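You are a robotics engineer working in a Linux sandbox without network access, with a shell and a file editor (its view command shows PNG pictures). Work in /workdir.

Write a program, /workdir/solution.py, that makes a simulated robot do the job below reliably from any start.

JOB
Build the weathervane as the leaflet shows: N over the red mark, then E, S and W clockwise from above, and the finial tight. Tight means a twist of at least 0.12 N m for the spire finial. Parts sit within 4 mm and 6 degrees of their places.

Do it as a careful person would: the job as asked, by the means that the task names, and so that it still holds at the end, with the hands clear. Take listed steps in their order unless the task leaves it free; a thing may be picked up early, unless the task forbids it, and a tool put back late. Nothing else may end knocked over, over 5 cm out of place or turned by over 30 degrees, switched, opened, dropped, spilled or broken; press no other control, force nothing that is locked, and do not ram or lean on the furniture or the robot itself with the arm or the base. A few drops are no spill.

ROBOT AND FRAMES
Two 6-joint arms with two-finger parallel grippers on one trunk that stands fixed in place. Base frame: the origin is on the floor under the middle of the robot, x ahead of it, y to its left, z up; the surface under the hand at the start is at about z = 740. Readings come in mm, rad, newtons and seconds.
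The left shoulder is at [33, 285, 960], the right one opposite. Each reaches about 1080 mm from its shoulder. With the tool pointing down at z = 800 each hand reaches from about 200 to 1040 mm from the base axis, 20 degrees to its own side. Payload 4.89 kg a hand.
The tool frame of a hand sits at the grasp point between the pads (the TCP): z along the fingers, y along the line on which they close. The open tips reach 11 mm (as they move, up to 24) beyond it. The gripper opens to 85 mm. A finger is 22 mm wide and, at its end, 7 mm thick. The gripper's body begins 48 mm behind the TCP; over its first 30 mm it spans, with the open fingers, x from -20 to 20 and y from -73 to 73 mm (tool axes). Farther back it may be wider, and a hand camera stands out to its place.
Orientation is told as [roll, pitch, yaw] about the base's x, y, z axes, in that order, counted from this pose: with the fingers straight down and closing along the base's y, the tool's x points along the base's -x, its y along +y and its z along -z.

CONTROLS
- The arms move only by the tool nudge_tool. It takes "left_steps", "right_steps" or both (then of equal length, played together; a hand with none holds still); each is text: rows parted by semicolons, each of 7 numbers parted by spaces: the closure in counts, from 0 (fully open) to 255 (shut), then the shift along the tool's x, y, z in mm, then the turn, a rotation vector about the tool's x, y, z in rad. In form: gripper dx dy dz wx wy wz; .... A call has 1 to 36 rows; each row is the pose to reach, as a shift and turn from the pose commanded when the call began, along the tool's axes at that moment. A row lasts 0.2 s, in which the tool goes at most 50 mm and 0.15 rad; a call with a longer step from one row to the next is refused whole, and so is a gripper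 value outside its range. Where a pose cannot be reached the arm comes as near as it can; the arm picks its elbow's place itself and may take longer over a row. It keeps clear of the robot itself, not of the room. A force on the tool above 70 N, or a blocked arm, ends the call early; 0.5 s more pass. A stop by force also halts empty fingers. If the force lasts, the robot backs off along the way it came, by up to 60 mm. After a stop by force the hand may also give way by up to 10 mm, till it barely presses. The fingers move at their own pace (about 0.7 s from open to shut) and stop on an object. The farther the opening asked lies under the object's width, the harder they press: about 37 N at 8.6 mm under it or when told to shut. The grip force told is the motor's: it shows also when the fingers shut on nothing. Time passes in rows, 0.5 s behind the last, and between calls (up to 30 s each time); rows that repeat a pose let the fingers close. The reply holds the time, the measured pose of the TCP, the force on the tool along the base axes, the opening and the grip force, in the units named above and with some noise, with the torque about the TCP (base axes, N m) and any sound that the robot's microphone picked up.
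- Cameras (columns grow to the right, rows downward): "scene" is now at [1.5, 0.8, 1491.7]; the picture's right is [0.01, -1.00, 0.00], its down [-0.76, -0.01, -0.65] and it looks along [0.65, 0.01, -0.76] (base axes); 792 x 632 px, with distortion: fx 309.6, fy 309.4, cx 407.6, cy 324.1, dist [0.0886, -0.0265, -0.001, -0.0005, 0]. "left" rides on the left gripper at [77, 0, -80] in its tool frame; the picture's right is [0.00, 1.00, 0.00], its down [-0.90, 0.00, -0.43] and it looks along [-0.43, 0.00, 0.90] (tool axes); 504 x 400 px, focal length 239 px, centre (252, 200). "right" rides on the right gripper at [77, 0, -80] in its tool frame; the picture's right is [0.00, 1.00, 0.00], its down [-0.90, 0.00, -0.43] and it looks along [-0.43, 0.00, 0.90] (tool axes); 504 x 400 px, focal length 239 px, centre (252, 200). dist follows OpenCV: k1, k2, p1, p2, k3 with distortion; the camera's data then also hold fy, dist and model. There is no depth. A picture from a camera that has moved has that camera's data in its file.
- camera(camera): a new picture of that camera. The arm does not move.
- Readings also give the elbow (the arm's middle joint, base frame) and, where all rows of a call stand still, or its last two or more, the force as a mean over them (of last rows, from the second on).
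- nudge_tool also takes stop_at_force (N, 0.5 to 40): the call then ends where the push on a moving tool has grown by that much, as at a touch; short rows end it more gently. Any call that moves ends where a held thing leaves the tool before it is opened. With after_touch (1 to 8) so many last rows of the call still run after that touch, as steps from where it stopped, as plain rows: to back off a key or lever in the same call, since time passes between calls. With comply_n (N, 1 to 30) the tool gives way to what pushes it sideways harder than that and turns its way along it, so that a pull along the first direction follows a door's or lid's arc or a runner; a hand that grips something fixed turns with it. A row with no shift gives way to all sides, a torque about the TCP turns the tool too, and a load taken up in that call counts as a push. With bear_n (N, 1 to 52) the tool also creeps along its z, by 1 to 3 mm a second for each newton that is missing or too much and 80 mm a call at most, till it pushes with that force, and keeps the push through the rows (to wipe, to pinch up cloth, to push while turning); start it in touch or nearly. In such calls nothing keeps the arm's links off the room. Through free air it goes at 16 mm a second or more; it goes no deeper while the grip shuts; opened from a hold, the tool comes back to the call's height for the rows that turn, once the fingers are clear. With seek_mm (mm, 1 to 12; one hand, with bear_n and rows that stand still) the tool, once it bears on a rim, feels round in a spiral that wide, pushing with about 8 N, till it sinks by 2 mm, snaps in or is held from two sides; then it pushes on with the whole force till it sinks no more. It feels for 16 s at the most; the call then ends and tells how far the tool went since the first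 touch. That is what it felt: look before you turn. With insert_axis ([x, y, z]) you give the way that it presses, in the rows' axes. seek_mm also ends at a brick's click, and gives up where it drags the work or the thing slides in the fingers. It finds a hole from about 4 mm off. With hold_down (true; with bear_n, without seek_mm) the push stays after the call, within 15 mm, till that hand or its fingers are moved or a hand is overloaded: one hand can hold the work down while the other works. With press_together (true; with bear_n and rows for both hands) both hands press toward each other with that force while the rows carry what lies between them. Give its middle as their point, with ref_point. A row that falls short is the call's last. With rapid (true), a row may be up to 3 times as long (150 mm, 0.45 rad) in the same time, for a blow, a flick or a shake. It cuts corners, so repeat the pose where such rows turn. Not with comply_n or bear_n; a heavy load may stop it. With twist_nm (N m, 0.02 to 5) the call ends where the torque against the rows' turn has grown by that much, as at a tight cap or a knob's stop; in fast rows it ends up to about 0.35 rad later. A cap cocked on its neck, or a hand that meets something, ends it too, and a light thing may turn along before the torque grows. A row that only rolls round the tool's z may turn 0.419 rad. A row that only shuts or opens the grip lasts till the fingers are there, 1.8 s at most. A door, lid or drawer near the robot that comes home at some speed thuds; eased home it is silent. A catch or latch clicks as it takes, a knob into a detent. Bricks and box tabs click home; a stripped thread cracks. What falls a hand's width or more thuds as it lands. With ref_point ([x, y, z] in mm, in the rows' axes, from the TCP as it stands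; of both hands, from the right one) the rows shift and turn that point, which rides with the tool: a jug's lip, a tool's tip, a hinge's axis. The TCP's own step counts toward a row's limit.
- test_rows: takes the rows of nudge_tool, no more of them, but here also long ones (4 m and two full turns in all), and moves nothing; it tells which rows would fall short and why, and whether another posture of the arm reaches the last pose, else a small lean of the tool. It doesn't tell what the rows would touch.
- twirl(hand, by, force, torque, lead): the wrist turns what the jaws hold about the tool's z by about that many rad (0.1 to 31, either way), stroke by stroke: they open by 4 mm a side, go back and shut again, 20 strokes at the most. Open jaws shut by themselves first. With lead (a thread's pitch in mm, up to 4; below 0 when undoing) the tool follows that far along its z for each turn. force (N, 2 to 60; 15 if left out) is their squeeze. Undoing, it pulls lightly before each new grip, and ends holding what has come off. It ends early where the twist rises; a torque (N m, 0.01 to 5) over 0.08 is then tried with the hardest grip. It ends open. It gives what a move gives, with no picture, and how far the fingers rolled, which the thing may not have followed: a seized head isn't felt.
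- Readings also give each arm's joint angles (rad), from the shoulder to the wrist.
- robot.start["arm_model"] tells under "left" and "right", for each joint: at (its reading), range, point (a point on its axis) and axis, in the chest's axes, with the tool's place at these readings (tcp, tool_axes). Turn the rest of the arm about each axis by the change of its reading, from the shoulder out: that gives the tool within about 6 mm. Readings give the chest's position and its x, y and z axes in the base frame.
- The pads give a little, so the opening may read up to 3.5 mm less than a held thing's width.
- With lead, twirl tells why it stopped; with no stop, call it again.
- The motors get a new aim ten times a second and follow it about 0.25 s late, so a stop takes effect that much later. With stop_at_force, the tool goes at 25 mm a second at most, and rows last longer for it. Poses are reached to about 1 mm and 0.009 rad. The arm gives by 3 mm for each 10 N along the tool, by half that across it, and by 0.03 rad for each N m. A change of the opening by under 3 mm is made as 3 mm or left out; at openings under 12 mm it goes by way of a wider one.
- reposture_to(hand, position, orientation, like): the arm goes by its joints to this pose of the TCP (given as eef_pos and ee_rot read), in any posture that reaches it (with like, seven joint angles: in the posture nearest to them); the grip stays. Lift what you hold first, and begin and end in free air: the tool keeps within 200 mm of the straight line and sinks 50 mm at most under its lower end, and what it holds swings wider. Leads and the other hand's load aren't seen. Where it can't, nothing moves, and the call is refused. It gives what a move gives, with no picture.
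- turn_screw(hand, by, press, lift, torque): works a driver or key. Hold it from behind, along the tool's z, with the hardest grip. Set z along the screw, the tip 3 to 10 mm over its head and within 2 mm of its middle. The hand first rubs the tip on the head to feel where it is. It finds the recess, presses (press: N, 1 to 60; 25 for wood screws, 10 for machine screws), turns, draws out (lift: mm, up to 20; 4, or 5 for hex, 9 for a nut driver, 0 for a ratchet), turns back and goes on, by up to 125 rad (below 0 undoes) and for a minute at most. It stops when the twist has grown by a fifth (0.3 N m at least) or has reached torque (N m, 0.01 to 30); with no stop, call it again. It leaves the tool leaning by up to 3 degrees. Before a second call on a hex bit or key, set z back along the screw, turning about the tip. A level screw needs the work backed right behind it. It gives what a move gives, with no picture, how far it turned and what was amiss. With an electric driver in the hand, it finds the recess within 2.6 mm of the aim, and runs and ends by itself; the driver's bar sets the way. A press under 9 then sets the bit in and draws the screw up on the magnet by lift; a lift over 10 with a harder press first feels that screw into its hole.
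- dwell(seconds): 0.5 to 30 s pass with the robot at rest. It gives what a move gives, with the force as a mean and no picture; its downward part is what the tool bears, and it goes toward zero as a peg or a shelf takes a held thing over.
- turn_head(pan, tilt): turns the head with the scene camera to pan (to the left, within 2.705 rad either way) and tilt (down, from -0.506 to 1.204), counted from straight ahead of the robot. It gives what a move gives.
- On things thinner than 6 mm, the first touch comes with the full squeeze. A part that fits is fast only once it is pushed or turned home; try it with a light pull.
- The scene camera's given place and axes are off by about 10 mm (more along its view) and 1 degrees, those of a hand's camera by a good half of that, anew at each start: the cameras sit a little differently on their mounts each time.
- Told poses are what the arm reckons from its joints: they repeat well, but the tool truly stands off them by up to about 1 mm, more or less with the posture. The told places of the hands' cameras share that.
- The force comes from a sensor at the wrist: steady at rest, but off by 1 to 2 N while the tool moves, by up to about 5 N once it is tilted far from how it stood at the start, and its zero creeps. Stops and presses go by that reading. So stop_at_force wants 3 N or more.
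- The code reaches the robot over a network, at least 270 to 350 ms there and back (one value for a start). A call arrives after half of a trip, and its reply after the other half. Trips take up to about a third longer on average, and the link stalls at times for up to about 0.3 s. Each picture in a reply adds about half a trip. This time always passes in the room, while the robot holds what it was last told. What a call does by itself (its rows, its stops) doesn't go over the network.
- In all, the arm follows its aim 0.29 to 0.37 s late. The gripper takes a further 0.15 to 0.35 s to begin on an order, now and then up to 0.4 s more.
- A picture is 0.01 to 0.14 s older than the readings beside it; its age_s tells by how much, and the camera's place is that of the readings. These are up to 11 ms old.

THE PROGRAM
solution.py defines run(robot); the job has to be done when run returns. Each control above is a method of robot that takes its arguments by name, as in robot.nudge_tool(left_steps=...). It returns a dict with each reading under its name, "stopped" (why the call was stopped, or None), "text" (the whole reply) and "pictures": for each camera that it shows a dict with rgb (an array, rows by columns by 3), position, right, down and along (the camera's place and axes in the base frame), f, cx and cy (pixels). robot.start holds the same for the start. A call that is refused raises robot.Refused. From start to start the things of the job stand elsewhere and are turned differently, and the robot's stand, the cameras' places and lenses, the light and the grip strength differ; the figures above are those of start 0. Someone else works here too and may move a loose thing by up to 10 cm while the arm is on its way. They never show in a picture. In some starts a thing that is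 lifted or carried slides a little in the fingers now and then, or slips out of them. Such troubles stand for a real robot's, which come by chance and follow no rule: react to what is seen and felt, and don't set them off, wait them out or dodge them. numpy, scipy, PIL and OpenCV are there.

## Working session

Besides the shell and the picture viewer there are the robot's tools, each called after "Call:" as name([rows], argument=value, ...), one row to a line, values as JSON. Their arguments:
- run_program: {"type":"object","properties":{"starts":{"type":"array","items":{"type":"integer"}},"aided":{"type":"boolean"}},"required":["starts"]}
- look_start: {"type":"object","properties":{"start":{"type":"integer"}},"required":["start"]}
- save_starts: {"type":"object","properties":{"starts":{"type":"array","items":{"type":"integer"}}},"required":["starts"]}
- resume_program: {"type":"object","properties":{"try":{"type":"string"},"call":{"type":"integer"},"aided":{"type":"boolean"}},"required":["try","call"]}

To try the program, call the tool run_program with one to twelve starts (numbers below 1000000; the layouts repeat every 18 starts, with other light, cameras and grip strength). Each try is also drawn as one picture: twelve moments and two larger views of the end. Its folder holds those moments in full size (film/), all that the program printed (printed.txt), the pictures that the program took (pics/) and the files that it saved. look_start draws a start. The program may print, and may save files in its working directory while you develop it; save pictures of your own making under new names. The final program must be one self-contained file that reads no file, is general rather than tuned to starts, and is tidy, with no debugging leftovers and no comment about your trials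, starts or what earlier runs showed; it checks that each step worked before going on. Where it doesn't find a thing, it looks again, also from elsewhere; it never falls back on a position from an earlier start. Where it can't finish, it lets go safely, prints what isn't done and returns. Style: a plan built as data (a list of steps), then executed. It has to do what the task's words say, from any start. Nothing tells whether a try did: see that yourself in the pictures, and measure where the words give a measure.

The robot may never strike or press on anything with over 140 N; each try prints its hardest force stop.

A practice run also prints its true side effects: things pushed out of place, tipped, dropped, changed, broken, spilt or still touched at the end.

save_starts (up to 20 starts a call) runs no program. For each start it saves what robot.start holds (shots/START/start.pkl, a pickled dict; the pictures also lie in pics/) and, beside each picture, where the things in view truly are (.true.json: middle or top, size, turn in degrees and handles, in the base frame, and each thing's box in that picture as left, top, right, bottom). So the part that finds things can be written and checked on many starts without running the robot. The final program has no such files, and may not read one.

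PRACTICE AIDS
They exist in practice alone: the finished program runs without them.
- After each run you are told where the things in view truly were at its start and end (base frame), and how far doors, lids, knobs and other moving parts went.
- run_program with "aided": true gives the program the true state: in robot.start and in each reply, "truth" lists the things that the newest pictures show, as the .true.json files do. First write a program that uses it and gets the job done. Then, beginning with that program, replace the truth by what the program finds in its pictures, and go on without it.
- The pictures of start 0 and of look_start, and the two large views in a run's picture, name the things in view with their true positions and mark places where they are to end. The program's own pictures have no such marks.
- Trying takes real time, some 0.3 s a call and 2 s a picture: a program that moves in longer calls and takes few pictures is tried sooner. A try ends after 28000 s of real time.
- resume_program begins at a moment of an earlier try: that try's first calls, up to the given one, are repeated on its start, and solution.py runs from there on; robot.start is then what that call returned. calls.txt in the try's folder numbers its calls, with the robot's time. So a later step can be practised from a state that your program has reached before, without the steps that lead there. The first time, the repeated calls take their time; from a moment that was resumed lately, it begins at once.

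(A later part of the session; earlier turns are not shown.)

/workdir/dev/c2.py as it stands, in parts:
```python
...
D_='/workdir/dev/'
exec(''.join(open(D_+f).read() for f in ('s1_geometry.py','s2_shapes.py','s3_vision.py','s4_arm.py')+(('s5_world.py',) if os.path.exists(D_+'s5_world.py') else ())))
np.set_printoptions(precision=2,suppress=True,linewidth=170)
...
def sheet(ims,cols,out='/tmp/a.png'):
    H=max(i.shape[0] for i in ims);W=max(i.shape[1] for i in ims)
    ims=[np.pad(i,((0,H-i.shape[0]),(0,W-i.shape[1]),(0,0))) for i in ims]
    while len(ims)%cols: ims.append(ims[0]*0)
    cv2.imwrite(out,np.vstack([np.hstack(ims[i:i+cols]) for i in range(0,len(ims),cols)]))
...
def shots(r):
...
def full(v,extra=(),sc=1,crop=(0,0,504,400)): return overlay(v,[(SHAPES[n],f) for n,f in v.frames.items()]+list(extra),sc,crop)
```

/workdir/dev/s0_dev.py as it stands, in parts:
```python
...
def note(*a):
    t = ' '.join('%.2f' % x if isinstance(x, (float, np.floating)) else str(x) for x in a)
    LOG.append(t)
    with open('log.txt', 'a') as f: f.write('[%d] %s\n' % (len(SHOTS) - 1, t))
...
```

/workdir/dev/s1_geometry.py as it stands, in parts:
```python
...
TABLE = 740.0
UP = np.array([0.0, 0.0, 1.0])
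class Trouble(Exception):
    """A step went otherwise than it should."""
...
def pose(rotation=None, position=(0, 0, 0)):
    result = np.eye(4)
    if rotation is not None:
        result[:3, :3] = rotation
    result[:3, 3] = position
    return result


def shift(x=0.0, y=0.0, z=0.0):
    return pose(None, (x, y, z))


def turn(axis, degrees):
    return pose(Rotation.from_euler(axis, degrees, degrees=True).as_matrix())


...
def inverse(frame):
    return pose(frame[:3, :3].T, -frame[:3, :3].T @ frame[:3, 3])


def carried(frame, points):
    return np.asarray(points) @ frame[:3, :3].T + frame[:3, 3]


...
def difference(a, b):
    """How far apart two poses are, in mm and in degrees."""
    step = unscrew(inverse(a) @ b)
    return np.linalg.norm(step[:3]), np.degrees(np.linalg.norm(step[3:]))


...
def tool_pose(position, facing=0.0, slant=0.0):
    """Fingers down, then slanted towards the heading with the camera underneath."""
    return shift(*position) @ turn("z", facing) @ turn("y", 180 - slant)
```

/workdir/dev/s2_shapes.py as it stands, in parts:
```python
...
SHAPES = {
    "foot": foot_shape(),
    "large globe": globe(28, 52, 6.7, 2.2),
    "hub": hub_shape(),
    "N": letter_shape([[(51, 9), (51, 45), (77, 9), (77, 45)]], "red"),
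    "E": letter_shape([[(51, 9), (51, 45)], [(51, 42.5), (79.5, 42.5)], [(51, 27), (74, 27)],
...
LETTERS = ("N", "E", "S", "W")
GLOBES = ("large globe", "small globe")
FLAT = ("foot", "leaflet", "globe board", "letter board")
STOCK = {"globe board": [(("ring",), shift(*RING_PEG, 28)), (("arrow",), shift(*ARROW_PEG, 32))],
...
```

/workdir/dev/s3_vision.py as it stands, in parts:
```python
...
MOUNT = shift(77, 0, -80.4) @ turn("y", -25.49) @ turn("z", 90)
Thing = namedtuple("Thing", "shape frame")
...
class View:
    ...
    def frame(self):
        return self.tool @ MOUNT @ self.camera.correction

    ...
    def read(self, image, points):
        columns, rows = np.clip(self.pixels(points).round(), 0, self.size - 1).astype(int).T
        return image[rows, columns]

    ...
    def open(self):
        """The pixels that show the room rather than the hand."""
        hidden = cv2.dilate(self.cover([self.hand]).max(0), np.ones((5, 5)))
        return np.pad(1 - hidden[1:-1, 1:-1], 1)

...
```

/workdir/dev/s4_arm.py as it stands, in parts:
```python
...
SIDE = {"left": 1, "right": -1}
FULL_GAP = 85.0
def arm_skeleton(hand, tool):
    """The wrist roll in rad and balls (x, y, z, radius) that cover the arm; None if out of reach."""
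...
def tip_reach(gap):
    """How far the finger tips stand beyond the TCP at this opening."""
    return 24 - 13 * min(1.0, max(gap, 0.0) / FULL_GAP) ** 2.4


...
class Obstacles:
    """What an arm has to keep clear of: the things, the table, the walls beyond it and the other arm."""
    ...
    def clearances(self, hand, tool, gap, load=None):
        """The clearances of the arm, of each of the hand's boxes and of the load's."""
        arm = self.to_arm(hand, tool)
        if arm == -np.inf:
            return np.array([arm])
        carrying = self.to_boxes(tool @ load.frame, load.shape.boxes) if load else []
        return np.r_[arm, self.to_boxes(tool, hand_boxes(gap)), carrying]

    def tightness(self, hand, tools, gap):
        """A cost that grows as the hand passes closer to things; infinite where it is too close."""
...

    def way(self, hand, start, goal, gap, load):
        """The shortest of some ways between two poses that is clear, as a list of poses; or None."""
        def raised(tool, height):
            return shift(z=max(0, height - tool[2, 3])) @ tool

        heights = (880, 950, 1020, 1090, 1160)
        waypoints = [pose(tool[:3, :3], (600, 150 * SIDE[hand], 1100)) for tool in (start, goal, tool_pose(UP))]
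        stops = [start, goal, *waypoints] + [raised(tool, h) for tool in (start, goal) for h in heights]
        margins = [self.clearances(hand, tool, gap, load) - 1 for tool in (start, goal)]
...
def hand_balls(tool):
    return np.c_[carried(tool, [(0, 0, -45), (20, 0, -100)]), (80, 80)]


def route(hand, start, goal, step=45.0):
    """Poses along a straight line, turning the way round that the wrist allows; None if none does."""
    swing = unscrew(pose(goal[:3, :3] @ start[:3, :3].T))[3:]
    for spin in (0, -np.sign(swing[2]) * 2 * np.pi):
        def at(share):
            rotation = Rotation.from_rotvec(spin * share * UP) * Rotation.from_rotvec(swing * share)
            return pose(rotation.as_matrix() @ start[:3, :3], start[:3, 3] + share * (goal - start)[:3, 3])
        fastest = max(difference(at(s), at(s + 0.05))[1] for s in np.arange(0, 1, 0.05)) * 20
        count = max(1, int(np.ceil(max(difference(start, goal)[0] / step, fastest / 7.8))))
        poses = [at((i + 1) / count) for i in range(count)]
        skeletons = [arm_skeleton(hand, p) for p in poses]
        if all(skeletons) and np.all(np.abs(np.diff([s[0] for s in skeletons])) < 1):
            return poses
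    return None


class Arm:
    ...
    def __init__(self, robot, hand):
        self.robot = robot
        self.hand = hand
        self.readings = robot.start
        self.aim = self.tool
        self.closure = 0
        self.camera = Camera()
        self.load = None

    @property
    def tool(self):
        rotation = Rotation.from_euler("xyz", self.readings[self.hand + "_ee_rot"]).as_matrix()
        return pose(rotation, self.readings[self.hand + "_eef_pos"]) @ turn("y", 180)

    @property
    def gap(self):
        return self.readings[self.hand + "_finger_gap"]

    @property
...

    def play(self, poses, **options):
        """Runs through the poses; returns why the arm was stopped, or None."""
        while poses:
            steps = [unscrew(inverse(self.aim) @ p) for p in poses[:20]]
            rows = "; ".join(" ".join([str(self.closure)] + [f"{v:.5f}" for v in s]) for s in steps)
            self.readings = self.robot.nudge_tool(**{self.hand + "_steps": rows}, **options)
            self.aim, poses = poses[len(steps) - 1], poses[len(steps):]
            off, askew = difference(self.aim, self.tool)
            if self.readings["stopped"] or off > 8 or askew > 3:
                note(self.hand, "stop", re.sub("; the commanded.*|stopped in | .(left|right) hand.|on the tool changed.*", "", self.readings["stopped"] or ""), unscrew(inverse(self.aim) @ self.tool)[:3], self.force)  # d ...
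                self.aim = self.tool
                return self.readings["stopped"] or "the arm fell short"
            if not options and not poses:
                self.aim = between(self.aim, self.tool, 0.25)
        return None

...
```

Call:
run_program(starts=[5,3], aided=true)

```text
start 5: the program ran to its end; ended at 396 s after 187 calls; force stops 0; side effects: wv small is still touched; picture: runs/015_start5/film.png
truly, at the start (base frame, mm): weathervane foot middle [469.0, 27.0, 850.0], turned 13.0 degrees; large globe middle [802.0, 355.0, 766.0], turned 96.0 degrees; compass hub middle [750.0, 62.0, 753.0], turned 136.0 degrees; small globe middle [640.0, 63.0, 758.0], turned -95.0 degrees; nylon bearing ring middle [605.0, 308.0, 774.0], turned -88.0 degrees; wind arrow middle [689.0, 322.0, 793.0], turned -88.0 degrees; north arm middle [636.0, -362.0, 789.0], turned -79.0 degrees; east arm middle [465.0, -267.0, 789.0], turned -79.0 degrees; south arm middle [489.0, -390.0, 789.0], turned -79.0 degrees; west arm middle [613.0, -240.0, 789.0], turned -79.0 degrees; spire finial middle [665.0, -14.0, 762.0], turned 160.0 degrees; letter board middle [550.0, -310.0, 758.0], turned -79.0 degrees; globe board middle [595.0, 300.0, 766.0], turned -88.0 degrees; weathervane leaflet middle [900.0, -260.0, 873.0], turned -102.0 degrees
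truly, at the end (base frame, mm): weathervane foot middle [469.0, 27.0, 850.0], turned 13.0 degrees; large globe middle [469.0, 28.0, 816.0], turned -36.0 degrees; compass hub middle [470.0, 27.0, 855.0], turned 103.0 degrees; small globe middle [640.0, 63.0, 803.0], turned -95.0 degrees; nylon bearing ring middle [605.0, 308.0, 774.0], turned -88.0 degrees; wind arrow middle [689.0, 322.0, 793.0], turned -88.0 degrees; north arm middle [537.0, 43.0, 876.0], turned 13.0 degrees; east arm middle [485.0, -40.0, 876.0], turned -77.0 degrees; south arm middle [402.0, 11.0, 876.0], turned -167.0 degrees; west arm middle [453.0, 96.0, 876.0], turned 103.0 degrees; spire finial middle [665.0, -14.0, 762.0], turned 160.0 degrees; globe board middle [595.0, 300.0, 766.0], turned -88.0 degrees; letter board middle [550.0, -310.0, 758.0], turned -79.0 degrees; weathervane leaflet middle [900.0, -260.0, 873.0], turned -102.0 degrees
Not done: there is no way to the place of the small globe

start 3: the program ran to its end; ended at 226 s after 111 calls; force stops 0; side effects: wv north is still touched; picture: runs/015_start3/film.png
truly, at the start (base frame, mm): weathervane foot middle [835.0, 34.0, 850.0], turned -29.0 degrees; large globe middle [623.0, 202.0, 766.0], turned -61.0 degrees; compass hub middle [786.0, 405.0, 771.0], turned -73.0 degrees; small globe middle [976.0, 107.0, 758.0], turned 31.0 degrees; nylon bearing ring middle [896.0, 366.0, 774.0], turned -83.0 degrees; wind arrow middle [979.0, 387.0, 793.0], turned -83.0 degrees; north arm middle [883.0, -293.0, 789.0], turned -92.0 degrees; east arm middle [737.0, -162.0, 789.0], turned -92.0 degrees; south arm middle [733.0, -288.0, 789.0], turned -92.0 degrees; west arm middle [887.0, -170.0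, 789.0], turned -92.0 degrees; spire finial middle [731.0, 210.0, 762.0], turned -107.0 degrees; globe board middle [887.0, 358.0, 766.0], turned -83.0 degrees
truly, at the end (base frame, mm): weathervane foot middle [835.0, 34.0, 850.0], turned -29.0 degrees; large globe middle [836.0, 33.0, 816.0], turned -87.0 degrees; compass hub middle [835.0, 34.0, 855.0], turned -119.0 degrees; small globe middle [976.0, 107.0, 758.0], turned 31.0 degrees; nylon bearing ring middle [896.0, 366.0, 774.0], turned -83.0 degrees; wind arrow middle [979.0, 387.0, 793.0], turned -83.0 degrees; north arm middle [895.0, 0.0, 877.0], turned -29.0 degrees; east arm middle [737.0, -162.0, 789.0], turned -92.0 degrees; west arm middle [887.0, -170.0, 789.0], turned -92.0 degrees; spire finial middle [731.0, 210.0, 762.0], turned -107.0 degrees; letter board middle [810.0, -223.0, 758.0], turned -92.0 degrees; globe board middle [887.0, 358.0, 766.0], turned -83.0 degrees; weathervane leaflet middle [1096.0, -311.0, 873.0], turned -104.0 degrees
Not done: the N does not go down
```

```bash
cd /workdir; tail -n +17 runs/015_start5/log.txt | cut -c1-260 | grep -v "_ee_rot\|_elbow\|joint ang\|^chest\|^head"
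```

```text
[19] move large globe left 13.75 5.50 slant 44 75
[20] update 0.89 [1.8 3.8] large globe d[-0.   0.5 -0.3] tilt 4/0 yaw 0.0
[20] gap 55.90 [ 0.1  0.3  0.4 -0.1 -0.1 -0. ] [ 0.1 -0.5  0.6]
[21] load 0.79 0.91 [ 0.3  0.4 -0.4 -0.   0.   0. ]
[22] load 0.87 0.93 [ 1.   0.1 -0.2  0.   0.3  0. ]
[22] foot 0.85 [-0.3  0.2 -0. ] foot d[-0.1  0.6 -0.4] tilt 0/0 yaw 0.4
[22] lower [-0.5 -0.1  7.7] [-0.  -0.   0.2] [-26. -28.   8.]
[23] update 0.66 [0.8 1.1] large globe d[ 0.4 -0.3 -0.1] tilt 1/0 yaw 0.0
[25] update 0.79 [0.9 1.2] hub d[-0.2  0.1  0.7] tilt 1/0 yaw 0.1
[25] move hub left 20.74 13.38 slant 35 90
[26] update 0.78 [0.6 0.4] hub d[-0.1  0.2  0.6] tilt 0/0 yaw 0.2
[26] gap 77.20 [0.4 0.1 0.2 0.  0.3 0. ] [-0.8  1.5 -0.6]
[27] load 0.85 0.78 [ 0.2 -0.  -1.   0.  -0.6 -0. ]
[28] load 0.79 0.81 [ 1.7  0.   1.7 -0.   3.4  0. ]
[28] foot 0.78 [ 0.1  0.1 -0. ] foot d[-0.   0.7 -0.4] tilt 0/0 yaw 0.3
[28] left stop row 14: the force  [-1.7  0.3 -3.5] [-2.   1.9 -1. ]
[28] lower [-0.2  2.8  1.3] [0.2 0.6 0.9] [-22. -24.  10.]
[29] update 0.67 [1.4 0.7] hub d[0.1 1.6 1. ] tilt 1/0 yaw 0.2
[31] update 0.70 [1.3 1.3] N d[ 1.3  1.9 -0.1] tilt 2/2 yaw 0.2
[31] letter [89 27 28 36]
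[31] move N right 39.06 4.33 slant 10 0
[32] update 0.63 [0.1 0.1] N d[ 1.3  1.9 -0.2] tilt 2/2 yaw 0.2
[32] gap 11.90 [ 0.1  0.2  0.1 -0.1  0.  -0.1] [-0.2 -0.2  0. ]
[33] load 0.48 0.64 [-0.2  0.7  0.1  0.1  0.3 -0.3]
[34] load 0.41 0.00 [-0.   0.1 -0.   0.   0.  -0. ]
[34] foot 0.80 [0.1 0.7 0. ] foot d[ 0.1  1.4 -0.4] tilt 0/0 yaw 0.4
[34] lower [-3.7 -0.6  7.3] [-0.2 -0.1  0.4] [-14.  18.   1.]
[35] update 0.00 [0.6 1.2] N d[-0.5  1.  -0.9] tilt 1/3 yaw 0.3
[35] the N is not where it was
[37] update 0.74 [1.4 1.2] E d[ 1.2  1.  -1.1] tilt 2/2 yaw -0.2
[37] letter [24 74 54 16]
[37] move E right 43.25 4.33 slant 10 0
[38] update 0.70 [0.  0.3] E d[ 1.2  1.  -1.2] tilt 2/2 yaw -0.1
[38] gap 11.90 [ 0.1 -0.2 -0.   0.2  0.1  0.1] [0.  0.4 0.1]
[39] load 0.56 0.82 [-0.3  0.2 -0.   0.   0.3 -0.2]
[40] load 0.37 0.00 [-0.   0.   0.  -0.   0.2 -0. ]
[40] foot 0.67 [0.4 0.1 0. ] foot d[ 0.5  1.5 -0.4] tilt 0/0 yaw 0.5
[40] lower [-0.4 -2.2  9.2] [ 0.4 -0.2  0.7] [5. 4. 4.]
[41] update 0.00 [0.5 1.5] E d[ 0.5  1.3 -1.1] tilt 1/3 yaw 1.4
[41] the E is not where it was
[43] update 0.75 [1.8 2. ] S d[ 1.4  1.3 -1.5] tilt 2/2 yaw 0.2
[43] letter [30 55 69 19]
[43] move S right 48.11 4.33 slant 10 0
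[44] update 0.67 [0.3 0.5] S d[ 1.5  1.3 -1.7] tilt 2/2 yaw 0.3
[44] gap 11.90 [ 0.  -0.3  0.1  0.2 -0.  -0.1] [0.4 0.1 0.2]
[45] load 0.75 0.69 [-0.6  0.3 -0.2 -0.  -0.1 -0.2]
[46] load 0.65 0.51 [-0. -0. -0. -0. -0.  0.]
[46] foot 0.52 [ 0.1 -0.6 -0. ] foot d[ 0.6  1.  -0.4] tilt 0/0 yaw 0.7
[46] lower [-0.7 -1.   8. ] [ 0.2 -0.1  0.4] [-12.   3.   0.]
[47] update 0.08 [1.3 2.3] S d[ 1.3  0.  -0.2] tilt 2/2 yaw 0.3
[47] the S is not where it was
[49] update 0.72 [1.6 1.5] W d[ 0.9  1.5 -1.1] tilt 2/2 yaw 0.6
[49] letter [42 13 15 90]
[49] move W right 44.46 4.33 slant 10 0
[50] update 0.65 [0.1 0.2] W d[ 0.9  1.5 -1.1] tilt 2/2 yaw 0.7
[50] gap 11.90 [-0.1 -0.2 -0.2 -0.1 -0.1 -0.2] [ 0.   0.1 -0.6]
[51] load 0.56 0.75 [-0.5  0.4 -0.1  0.   0.2 -0.2]
[52] load 0.60 0.26 [-0.1  0.1  0.   0.   0.1  0. ]
[52] foot 0.73 [-0.9  0.2  0. ] foot d[-0.3  1.2 -0.4] tilt 0/0 yaw 0.7
[52] lower [-0.2 -2.2  8. ] [ 0.3 -0.4  0.2] [-22.  15.   2.]
[53] update 0.00 [0.7 0.5] W d[-0.4  1.4 -1.6] tilt 0/2 yaw 0.4
[53] the W is not where it was
[55] update 0.85 [1.8 2. ] small globe d[ 0.   0.  -1.1] tilt 1/0 yaw 0.0
[55] move small globe left 32.74 3.75 slant 30 60
[56] update 0.82 [1.1 2.2] small globe d[-0.  -0.  -0.9] tilt 2/0 yaw 0.0
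[56] gap 38.30 [-0.   0.1 -0.2 -0.  -0.1 -0.1] [-1.5  1.8 -0.3]
[57] load 0.89 0.81 [-0.2  0.1 -0.   0.   0.4 -0. ]
[57] no way left [ 463.8   31.1 1002. ]
```

```bash
cd /workdir && cat runs/015_start3/log.txt | cut -c1-260; grep -n camera runs/015_start3/calls.txt | tail -n 3; tail -n 22 runs/015_start3/calls.txt | cut -c1-200
```

```text
[5] table [ 428. -608. 1030.  692.]
[5] find ['foot'] [0.6] ['foot d[ 3.9  0.6 -0.4] tilt 0/0 yaw -0.0']
[5] find ['leaflet'] [0.6] ['leaflet d[ 7.   1.4 -0.5] tilt 0/0 yaw 0.0']
[5] no way right [855.6  34.6 993.1]
[5] no way right [840.3  17.9 993.1]
[8] no way right [840.3  51.2 993.1]
[8] calibrate right 3 0.94 [ 2.2 -0.8 -1.5  0.2 -0.2  0.2] foot d[ 0.3 -0.7 -0.3] tilt 0/0 yaw -0.1
[14] calibrate left 6 0.88 [-3.1 -6.1 -5.3  0.   0.2  0. ] foot d[-0.2 -0.7 -0.7] tilt 0/0 yaw -0.1
[14] find ['leaflet'] [0.5] ['leaflet d[ 3.3 -0.5 -0.4] tilt 0/0 yaw 0.5']
[14] find ['globe board'] [0.7] ['globe board d[ 1.  -0.3 -7.1] tilt 0/0 yaw 0.0']
[14] find ['letter board'] [0.7] ['letter board d[-0.4 -1.3 -0.2] tilt 0/0 yaw -0.1']
[14] find ['arrow'] [0.6] ['arrow d[ 0.4 -0.3 -1.3] tilt 3/2 yaw -0.0']
[14] find ['N', 'E', 'S', 'W'] [0.6 0.6 0.5 0.7] ['W d[-0.4  0.2 -0.7] tilt 2/2 yaw 0.6', 'E d[-0.2 -0.7 -0.6] tilt 2/2 yaw 0.2', 'N d[-1.1 -0.1  0.1] tilt 2/2 yaw 0.2', 'S d[-0.9 -0.2 -0.6] tilt 3/2 yaw 0.1']
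[14] find ['hub'] [0.7] ['hub d[-0.7 -0.1  1.2] tilt 0/0 yaw -0.2']
[14] find ['large globe'] [0.9] ['large globe d[-0.5  0.2 -0.5] tilt 3/0 yaw 0.0']
[14] find ['small globe'] [0.8] ['small globe d[ 0.7 -0.  -0.8] tilt 4/0 yaw 0.0']
[14] find ['finial'] [0.8] ['finial d[-0.9 -0.8  0.7] tilt 1/0 yaw 0.0']
[14] find ['ring'] [0.8] ['ring d[0.  0.3 0.1] tilt 4/0 yaw 0.0']
[16] update 0.87 [0.4 0.6] large globe d[-0.5  0.  -0.4] tilt 2/0 yaw 0.0
[16] move large globe left 10.98 5.50 slant 44 165
[17] update 0.87 [1.2 2.7] large globe d[-0.6  0.1  0.1] tilt 3/0 yaw 0.0
[17] gap 55.70 [-0.2 -0.2  0.1  0.2 -0.   0. ] [-1.9  2.5  1.3]
[18] load 0.79 0.89 [-0.6 -0.1 -0.5 -0.   0.3 -0. ]
[19] load 0.82 0.89 [-0.2 -0.1  0.1  0.  -0.1  0. ]
[19] foot 0.85 [-0.4 -0.1  0. ] foot d[-0.6 -0.8 -0.7] tilt 0/0 yaw -0.1
[19] lower [0.  0.1 5.8] [0.8 0.1 0.9] [-9. 12. -8.]
[20] update 0.64 [2.  1.1] large globe d[-0.1 -0.2 -0.2] tilt 1/0 yaw 0.0
[22] update 0.73 [0.7 0.9] hub d[-0.8 -0.7  0.7] tilt 1/0 yaw -0.2
[22] move hub left 19.08 14.25 slant 42 90
[23] update 0.70 [1.  0.8] hub d[-0.8 -0.6  1. ] tilt 1/0 yaw -0.2
[23] gap 77.30 [ 0.2  0.3  0.  -0.   0.1 -0.1] [-2.4  1.7  0.7]
[24] load 0.77 0.93 [-0.1  0.4 -0.7 -0.  -0.2 -0. ]
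[25] load 0.83 0.90 [-0.1  0.1 -0.2  0.  -0.3 -0.1]
[25] foot 0.86 [ 0.   0.4 -0. ] foot d[-0.6 -0.4 -0.7] tilt 0/0 yaw -0.1
[25] lower [-1.   0.7  7.1] [-0.3 -0.1  1.3] [-13.   0.  -5.]
[26] update 0.60 [1.4 0.8] hub d[-1.1  0.   0.8] tilt 1/0 yaw -0.2
[28] update 0.76 [1.3 0.9] N d[-0.2 -0.3 -0.3] tilt 2/2 yaw -0.3
[28] letter [89 27 22 40]
[28] move N right 47.88 6.00 slant 15 0
[29] update 0.67 [0.1 0.3] N d[-0.3 -0.3 -0.3] tilt 2/2 yaw -0.1
[29] gap 12.00 [ 0.2  0.1  0.2  0.1 -0.  -0. ] [ 0.  -0.1  0.3]
[30] load 0.79 0.74 [-0.2  0.1  0.2 -0.   0.7 -0.1]
[31] load 0.53 0.00 [-0.1 -0.  -0.1  0.   0.1 -0. ]
[31] foot 0.75 [ 0.8 -0.3  0. ] foot d[ 0.2 -0.7 -0.7] tilt 0/0 yaw -0.1
[31] lower [-0.8 -0.3  8.1] [-0.5  0.6  1.5] [12. 23.  0.]
[31] lower [ 0.3 -0.6  9.1] [-0.5  0.6  1.5] [ 9. 19. -1.]
[31] lower [ 0.6 -0.9  9. ] [-0.5  0.6  1.5] [13. 20. -1.]
[31] lower [ 0.7 -0.7  9.2] [-0.5  0.6  1.5] [10. 21. -1.]
[31] lower [ 0.5 -0.7  7.6] [-0.5  0.6  1.5] [10. 18. -1.]
[31] lower [ 0.4 -0.6  7.9] [-0.5  0.6  1.5] [ 8. 18. -1.]
85:85 187.8 s camera
89:89 194.8 s camera
91:91 199.1 s camera
90 198.9 s nudge_tool
91 199.1 s camera
92 200.7 s nudge_tool
93 201.9 s dwell
94 204.1 s nudge_tool
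95 205.4 s dwell
96 206.7 s nudge_tool
97 208.1 s nudge_tool
98 209.3 s dwell
99 210.6 s nudge_tool
100 211.9 s nudge_tool
101 213.2 s dwell
102 214.5 s nudge_tool
103 215.9 s nudge_tool
104 217.1 s dwell
105 218.4 s nudge_tool
106 219.8 s nudge_tool
107 221.0 s dwell
108 222.4 s nudge_tool
109 223.7 s nudge_tool
110 225.0 s dwell
111 226.3 s nudge_tool
```

```bash
cd /workdir/dev && cat > /tmp/t.py <<'E'
exec(open('/workdir/dev/c2.py').read())
S=shots('015_start3'); ims=[]
for i in range(len(S)-6,len(S)):
    v=S[i]; ex=[(SHAPES['N'],v.tool@v.p['load'])] if v.p['load'] is not None else []
    ims.append(full(v,ex))
sheet(ims,3)
E
python /tmp/t.py
```

```text
(no output)
```

View /tmp/a.png

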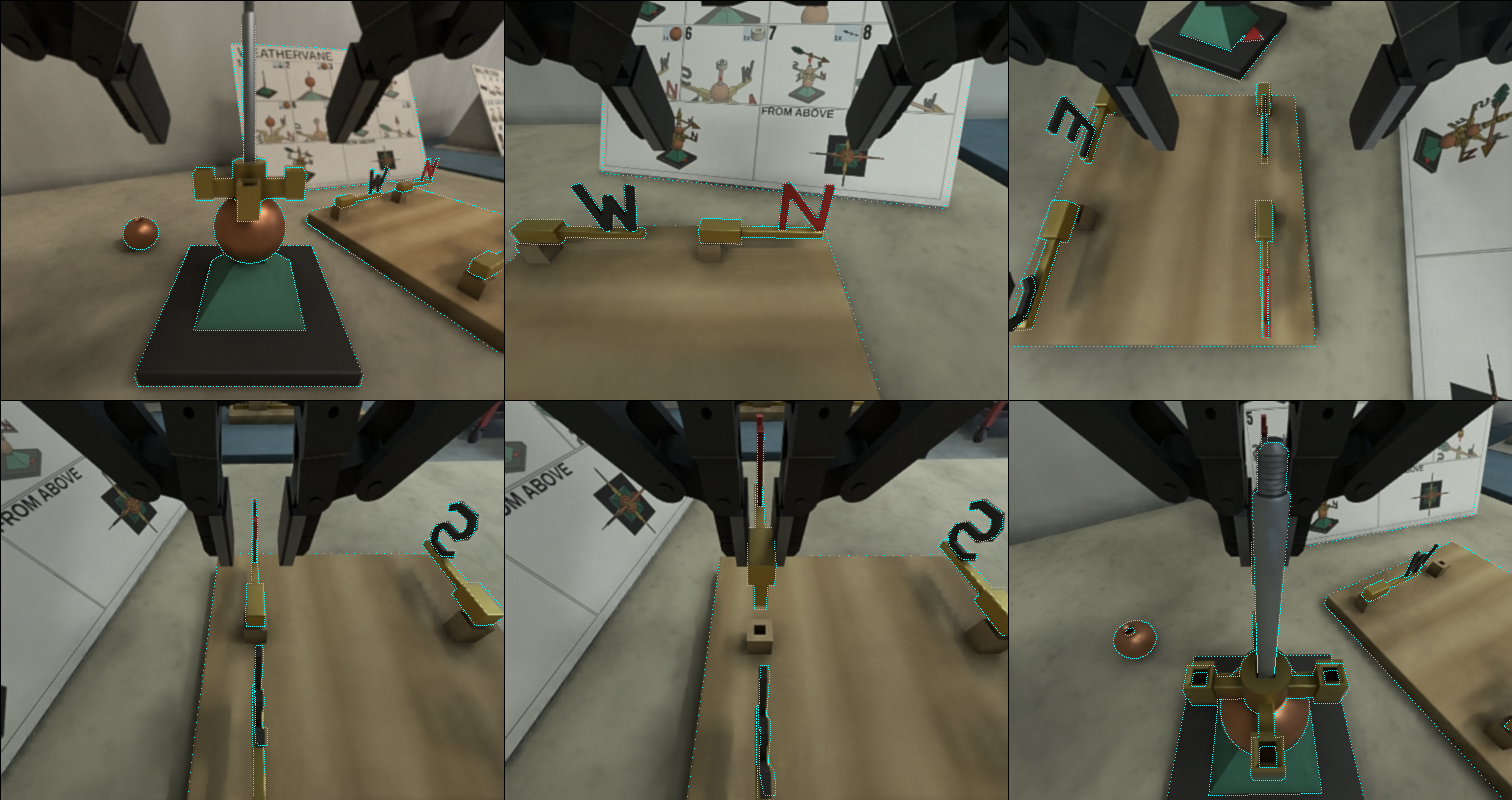

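```bash
cd /workdir/dev && cat > /tmp/t.py <<'E'
exec(open('/workdir/dev/c2.py').read())
exec(open('/workdir/dev/s6_grips.py').read())
S=shots('015_start5'); v=S[len(S)-1]; fr=v.frames
things=[Thing(SHAPES[n],f) for n,f in fr.items()]
oth=tool_pose((450,-460,1180)); ob=Obstacles(things,np.array(v.p['table']),TABLE,np.vstack([hand_balls(oth),arm_skeleton('right',oth)[1]]))
load=Thing(SHAPES['small globe'],v.p['load']); start=v.p['tool']
goal=shift(z=91.5+15)@fr['foot']@shift(z=128)@turn('z',60)@inverse(load.frame)
print(start,goal,sep='\n')
for t in start,goal: print(ob.clearances('left',t,38.3,load), arm_skeleton('left',t)[0])
print(ob.way('left',start,goal,38.3,load) is not None)
for h in (880,950,1020,1090,1160):
    a=shift(z=max(0,h-start[2,3]))@start; b=shift(z=max(0,h-goal[2,3]))@goal
    r=route('left',a,b,15); print(h, r and [round(ob.clearances('left',t,38.3,load).min()) for t in r])
E
python /tmp/t.py
```

```text
[[ -0.01   1.     0.01 640.  ]
 [  0.87   0.01  -0.5   68.6 ]
 [ -0.5   -0.    -0.87 812.2 ]
 [  0.     0.     0.     1.  ]]
[[  -0.74    0.52    0.43  464.09]
 [   0.45    0.86   -0.26   31.05]
 [  -0.5    -0.     -0.87 1002.18]
 [   0.      0.      0.      1.  ]]
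[56.25 25.   25.   25.   25.   25.   25.   25.   25.   25.   25.   25.   25.   25.   25.   22.9  16.06 25.   25.   25.  ] 1.3704808859209516
[87.17 25.   25.   25.   25.   25.   25.   25.   25.   25.   25.   25.   25.   25.   25.   25.   25.   15.   25.   17.4 ] 0.020448655916692874
False
880 [8, 6, 0, 0, 0, 0, 1, 9, 10, 11, 13, 4, 0, 7, 15]
950 [25, 25, 25, 25, 25, 25, 25, 25, 23, 11, 7, 11, 15]
1020 [25, 25, 25, 25, 25, 25, 25, 25, 25, 25, 25, 25]
1090 [25, 25, 25, 25, 25, 25, 25, 25, 25, 25, 25, 25]
1160 [25, 25, 25, 25, 25, 25, 25, 25, 25, 25, 25, 25]
```

```bash
cd /workdir/dev && mkdir -p bak1 && cp s*.py bak1/ && python - <<'E'
s=open('s4_arm.py').read()
old=s[s.index("    def way(self, hand"):s.index("def route(hand")]
new='''    def way(self, hand, start, goal, gap, load, room):
        """The shortest of some ways between two poses that leaves this much room, as a list of poses; or None."""
        def exits(tool):
            lifts = [(0, 0, height) for height in (880, 950, 1020, 1090, 1160)]
            lifts += [(x, y, 1060) for x, y in ((150, 0), (-150, 0), (0, 150), (0, -150))]
            return [shift(x, y, height - tool[2, 3]) @ tool for x, y, height in lifts if height > tool[2, 3] + 10]

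        groups = [[start, goal], exits(start),
                  [pose(tool[:3, :3], (600, 150 * SIDE[hand], 1100)) for tool in (start, goal, tool_pose(UP))],
                  exits(goal)]
        stops = [tool for group in groups for tool in group]
        margins = [self.clearances(hand, tool, gap, load) - 1 for tool in (start, goal)]

        def clear(tool):
            """Near its ends a way may be as tight as they are."""
            eased = [margin + room / 150 * np.dot(difference(end, tool), (1, 2)) for end, margin in zip(stops, margins)]
            return (self.clearances(hand, tool, gap, load) > np.minimum(np.minimum(*eased), room)).all()

        @lru_cache(maxsize=None)
        def leg(a, b):
            poses = route(hand, stops[a], stops[b], 15)
            if poses and all(map(clear, poses)):
                poses = route(hand, stops[a], stops[b])
                return poses and poses + poses[-1:]
            return None

        def legs(chain):
            return list(zip(chain, chain[1:]))

        bounds = np.cumsum([len(group) for group in groups])
        chains = [[0, *filter(None, picks), 1] for picks in product(*([0, *range(*span)] for span in legs(bounds)))]
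        for chain in sorted(chains, key=lambda c: sum(np.linalg.norm((stops[a] - stops[b])[:3, 3]) + 20
                                                      for a, b in legs(c))):
            if leg(*chain[:2]) and leg(*chain[-2:]) and all(leg(*ends) for ends in legs(chain)):
                return [tool for ends in legs(chain) for tool in leg(*ends)]
        return None


def hand_balls(tool):
    return np.c_[carried(tool, [(0, 0, -45), (20, 0, -100)]), (80, 80)]


def arm_balls(hand, tool):
    skeleton = arm_skeleton(hand, tool)
    return np.vstack([hand_balls(tool)] + ([skeleton[1]] if skeleton else []))


'''
s=s.replace(old,new)
old=s[s.index("    @property\n    def balls"):s.index("    def play(")]
s=s.replace(old,"")
s=s.replace('''            if self.readings["stopped"] or off > 8 or askew > 3:
''','''            if self.load and self.gap < self.width - 4:
                note(self.hand, "LOST", self.load_name, self.gap, self.tool[:3, 3], self.readings["stopped"])  # dev
                self.aim, self.load = self.tool, None
                raise Trouble("the part left the fingers")
            if self.readings["stopped"] or off > 8 or askew > 3:
''')
s=s.replace('''        self.load = None

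    @property
    def tool''','''        self.load = None
        self.width = 0.0

    @property
    def tool''')
s=s.replace("self.load_name, ","")
open('s4_arm.py','w').write(s)
E
cat > s6_grips.py <<'E'
# ---------------------------------------------------------------- grips

Grip = namedtuple("Grip", "cost tool width")


@lru_cache(maxsize=None)
def symmetries(name):
    """The turns of a part that leave it looking the same."""
    turns = [turn("z", yaw) for yaw in range(0, 360, 90 if name == "hub" else 15 if name in ROUND else 360)]
    if name in (*GLOBES, "ring"):
        middle = SHAPES[name].middle
        turns += [shift(*middle) @ turn("x", 180) @ shift(*-middle) @ other for other in turns]
    return turns


def pinch(cost, point, facing, slant, width, floor):
    """A grip on a point of a part, drawn back till the finger tips stand at the floor's height."""
    lean = np.radians(slant)
    lowest = point[2] - tip_reach(width) * np.cos(lean) - 11 * abs(np.sin(lean))
    return Grip(cost, tool_pose(point, facing, slant) @ shift(z=-max(0, floor - lowest) / np.cos(lean)), width)


def rolled(grip, *turns):
    """The same grip for a part that lies turned so."""
    return [grip._replace(cost=grip.cost + 30, tool=frame @ grip.tool) for frame in turns]


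@lru_cache(maxsize=None)
def grips(name):
    """The tool poses in which a part can be held, in its own frame."""
    if name in GLOBES:
        width, back = (56, 7) if name == "large globe" else (39, 11)
        return [Grip(abs(slant) / 8, tool_pose(SHAPES[name].middle, 0, slant) @ shift(z=-back), width)
                for slant in (0, 20, 30, 37, 44, 52, 65, 80, -52, -65, -80)]
    if name == "hub":
        return [pinch(slant / 8 + floor, (0, 0, 14), 0, slant, 77, floor)
                for slant in (0, 20, 35, 42, 50) for floor in (3, 6, 9)]
    if name in LETTERS:
        return [pinch(slant / 3 + 2 + floor / 6, (21, 0, 6), facing, slant, 12, floor)
                for facing in (0, 180) for slant in (0, 10, 15) for floor in (-11, -6)]
    if name == "arrow":
        return [pinch(slant / 3 + floor, (0, 0, 22), facing, slant, 17, floor)
                for facing in (0, 180) for slant in (0, 15) for floor in (3, 9)]
    if name == "ring":
        return [pinch(abs(slant) / 3, (0, 0, 6), 0, slant, 22, 1.8) for slant in (0, 15)]
    return [pinch(0, (0, 0, 6), 0, 0, 23, 2)]


def opening(width):
    return min(FULL_GAP, width + 12)


def awkwardness(hand, tool):
    """A cost for a pose that turns the wrist far or lies across the other arm's side."""
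    skeleton = arm_skeleton(hand, tool)
    if skeleton is None:
        return np.inf
    return skeleton[0] ** 2 + max(0, -SIDE[hand] * tool[1, 3]) / 25


def easiest(hand, frames, grip, tightness, limit):
    """The part's pose among the frames that suits the grip best, with its cost; no pose if none is under the limit."""
    best = (limit, None)
    for cost, k in sorted((awkwardness(hand, frame @ grip.tool), k) for k, frame in enumerate(frames)):
        if cost >= best[0]:
            break
        best = min(best, (cost + tightness(frames[k] @ grip.tool), frames[k]), key=lambda pair: pair[0])
    return best


def view_pose(target, distance, facing, slant):
    """The tool pose that shows the target between the middle of the picture and the side away from the fingers."""
    tool = tool_pose((0, 0, 0), facing, slant)
    dip = np.radians(12 + slant / 4)
    return shift(*(target - carried(tool, MOUNT[:3, 3] + distance * np.array([-np.sin(dip), 0, np.cos(dip)])))) @ tool
E
python - <<'E'
s=open('/workdir/dev/s2_shapes.py').read()
s=s.replace('''FLAT = (''','''ROUND = (*GLOBES, "ring", "finial")
FLAT = (''')
open('/workdir/dev/s2_shapes.py','w').write(s)
E
sed -n '/def support/,/return seen/p' s3_vision.py | tail -n 3
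```

```text
        seen += weights @ view.read(np.moveaxis(view.paints, 0, 2), points)[np.arange(len(points)), paints]
        total += weights.sum()
    return seen / total if total > 10 else 0.0
```

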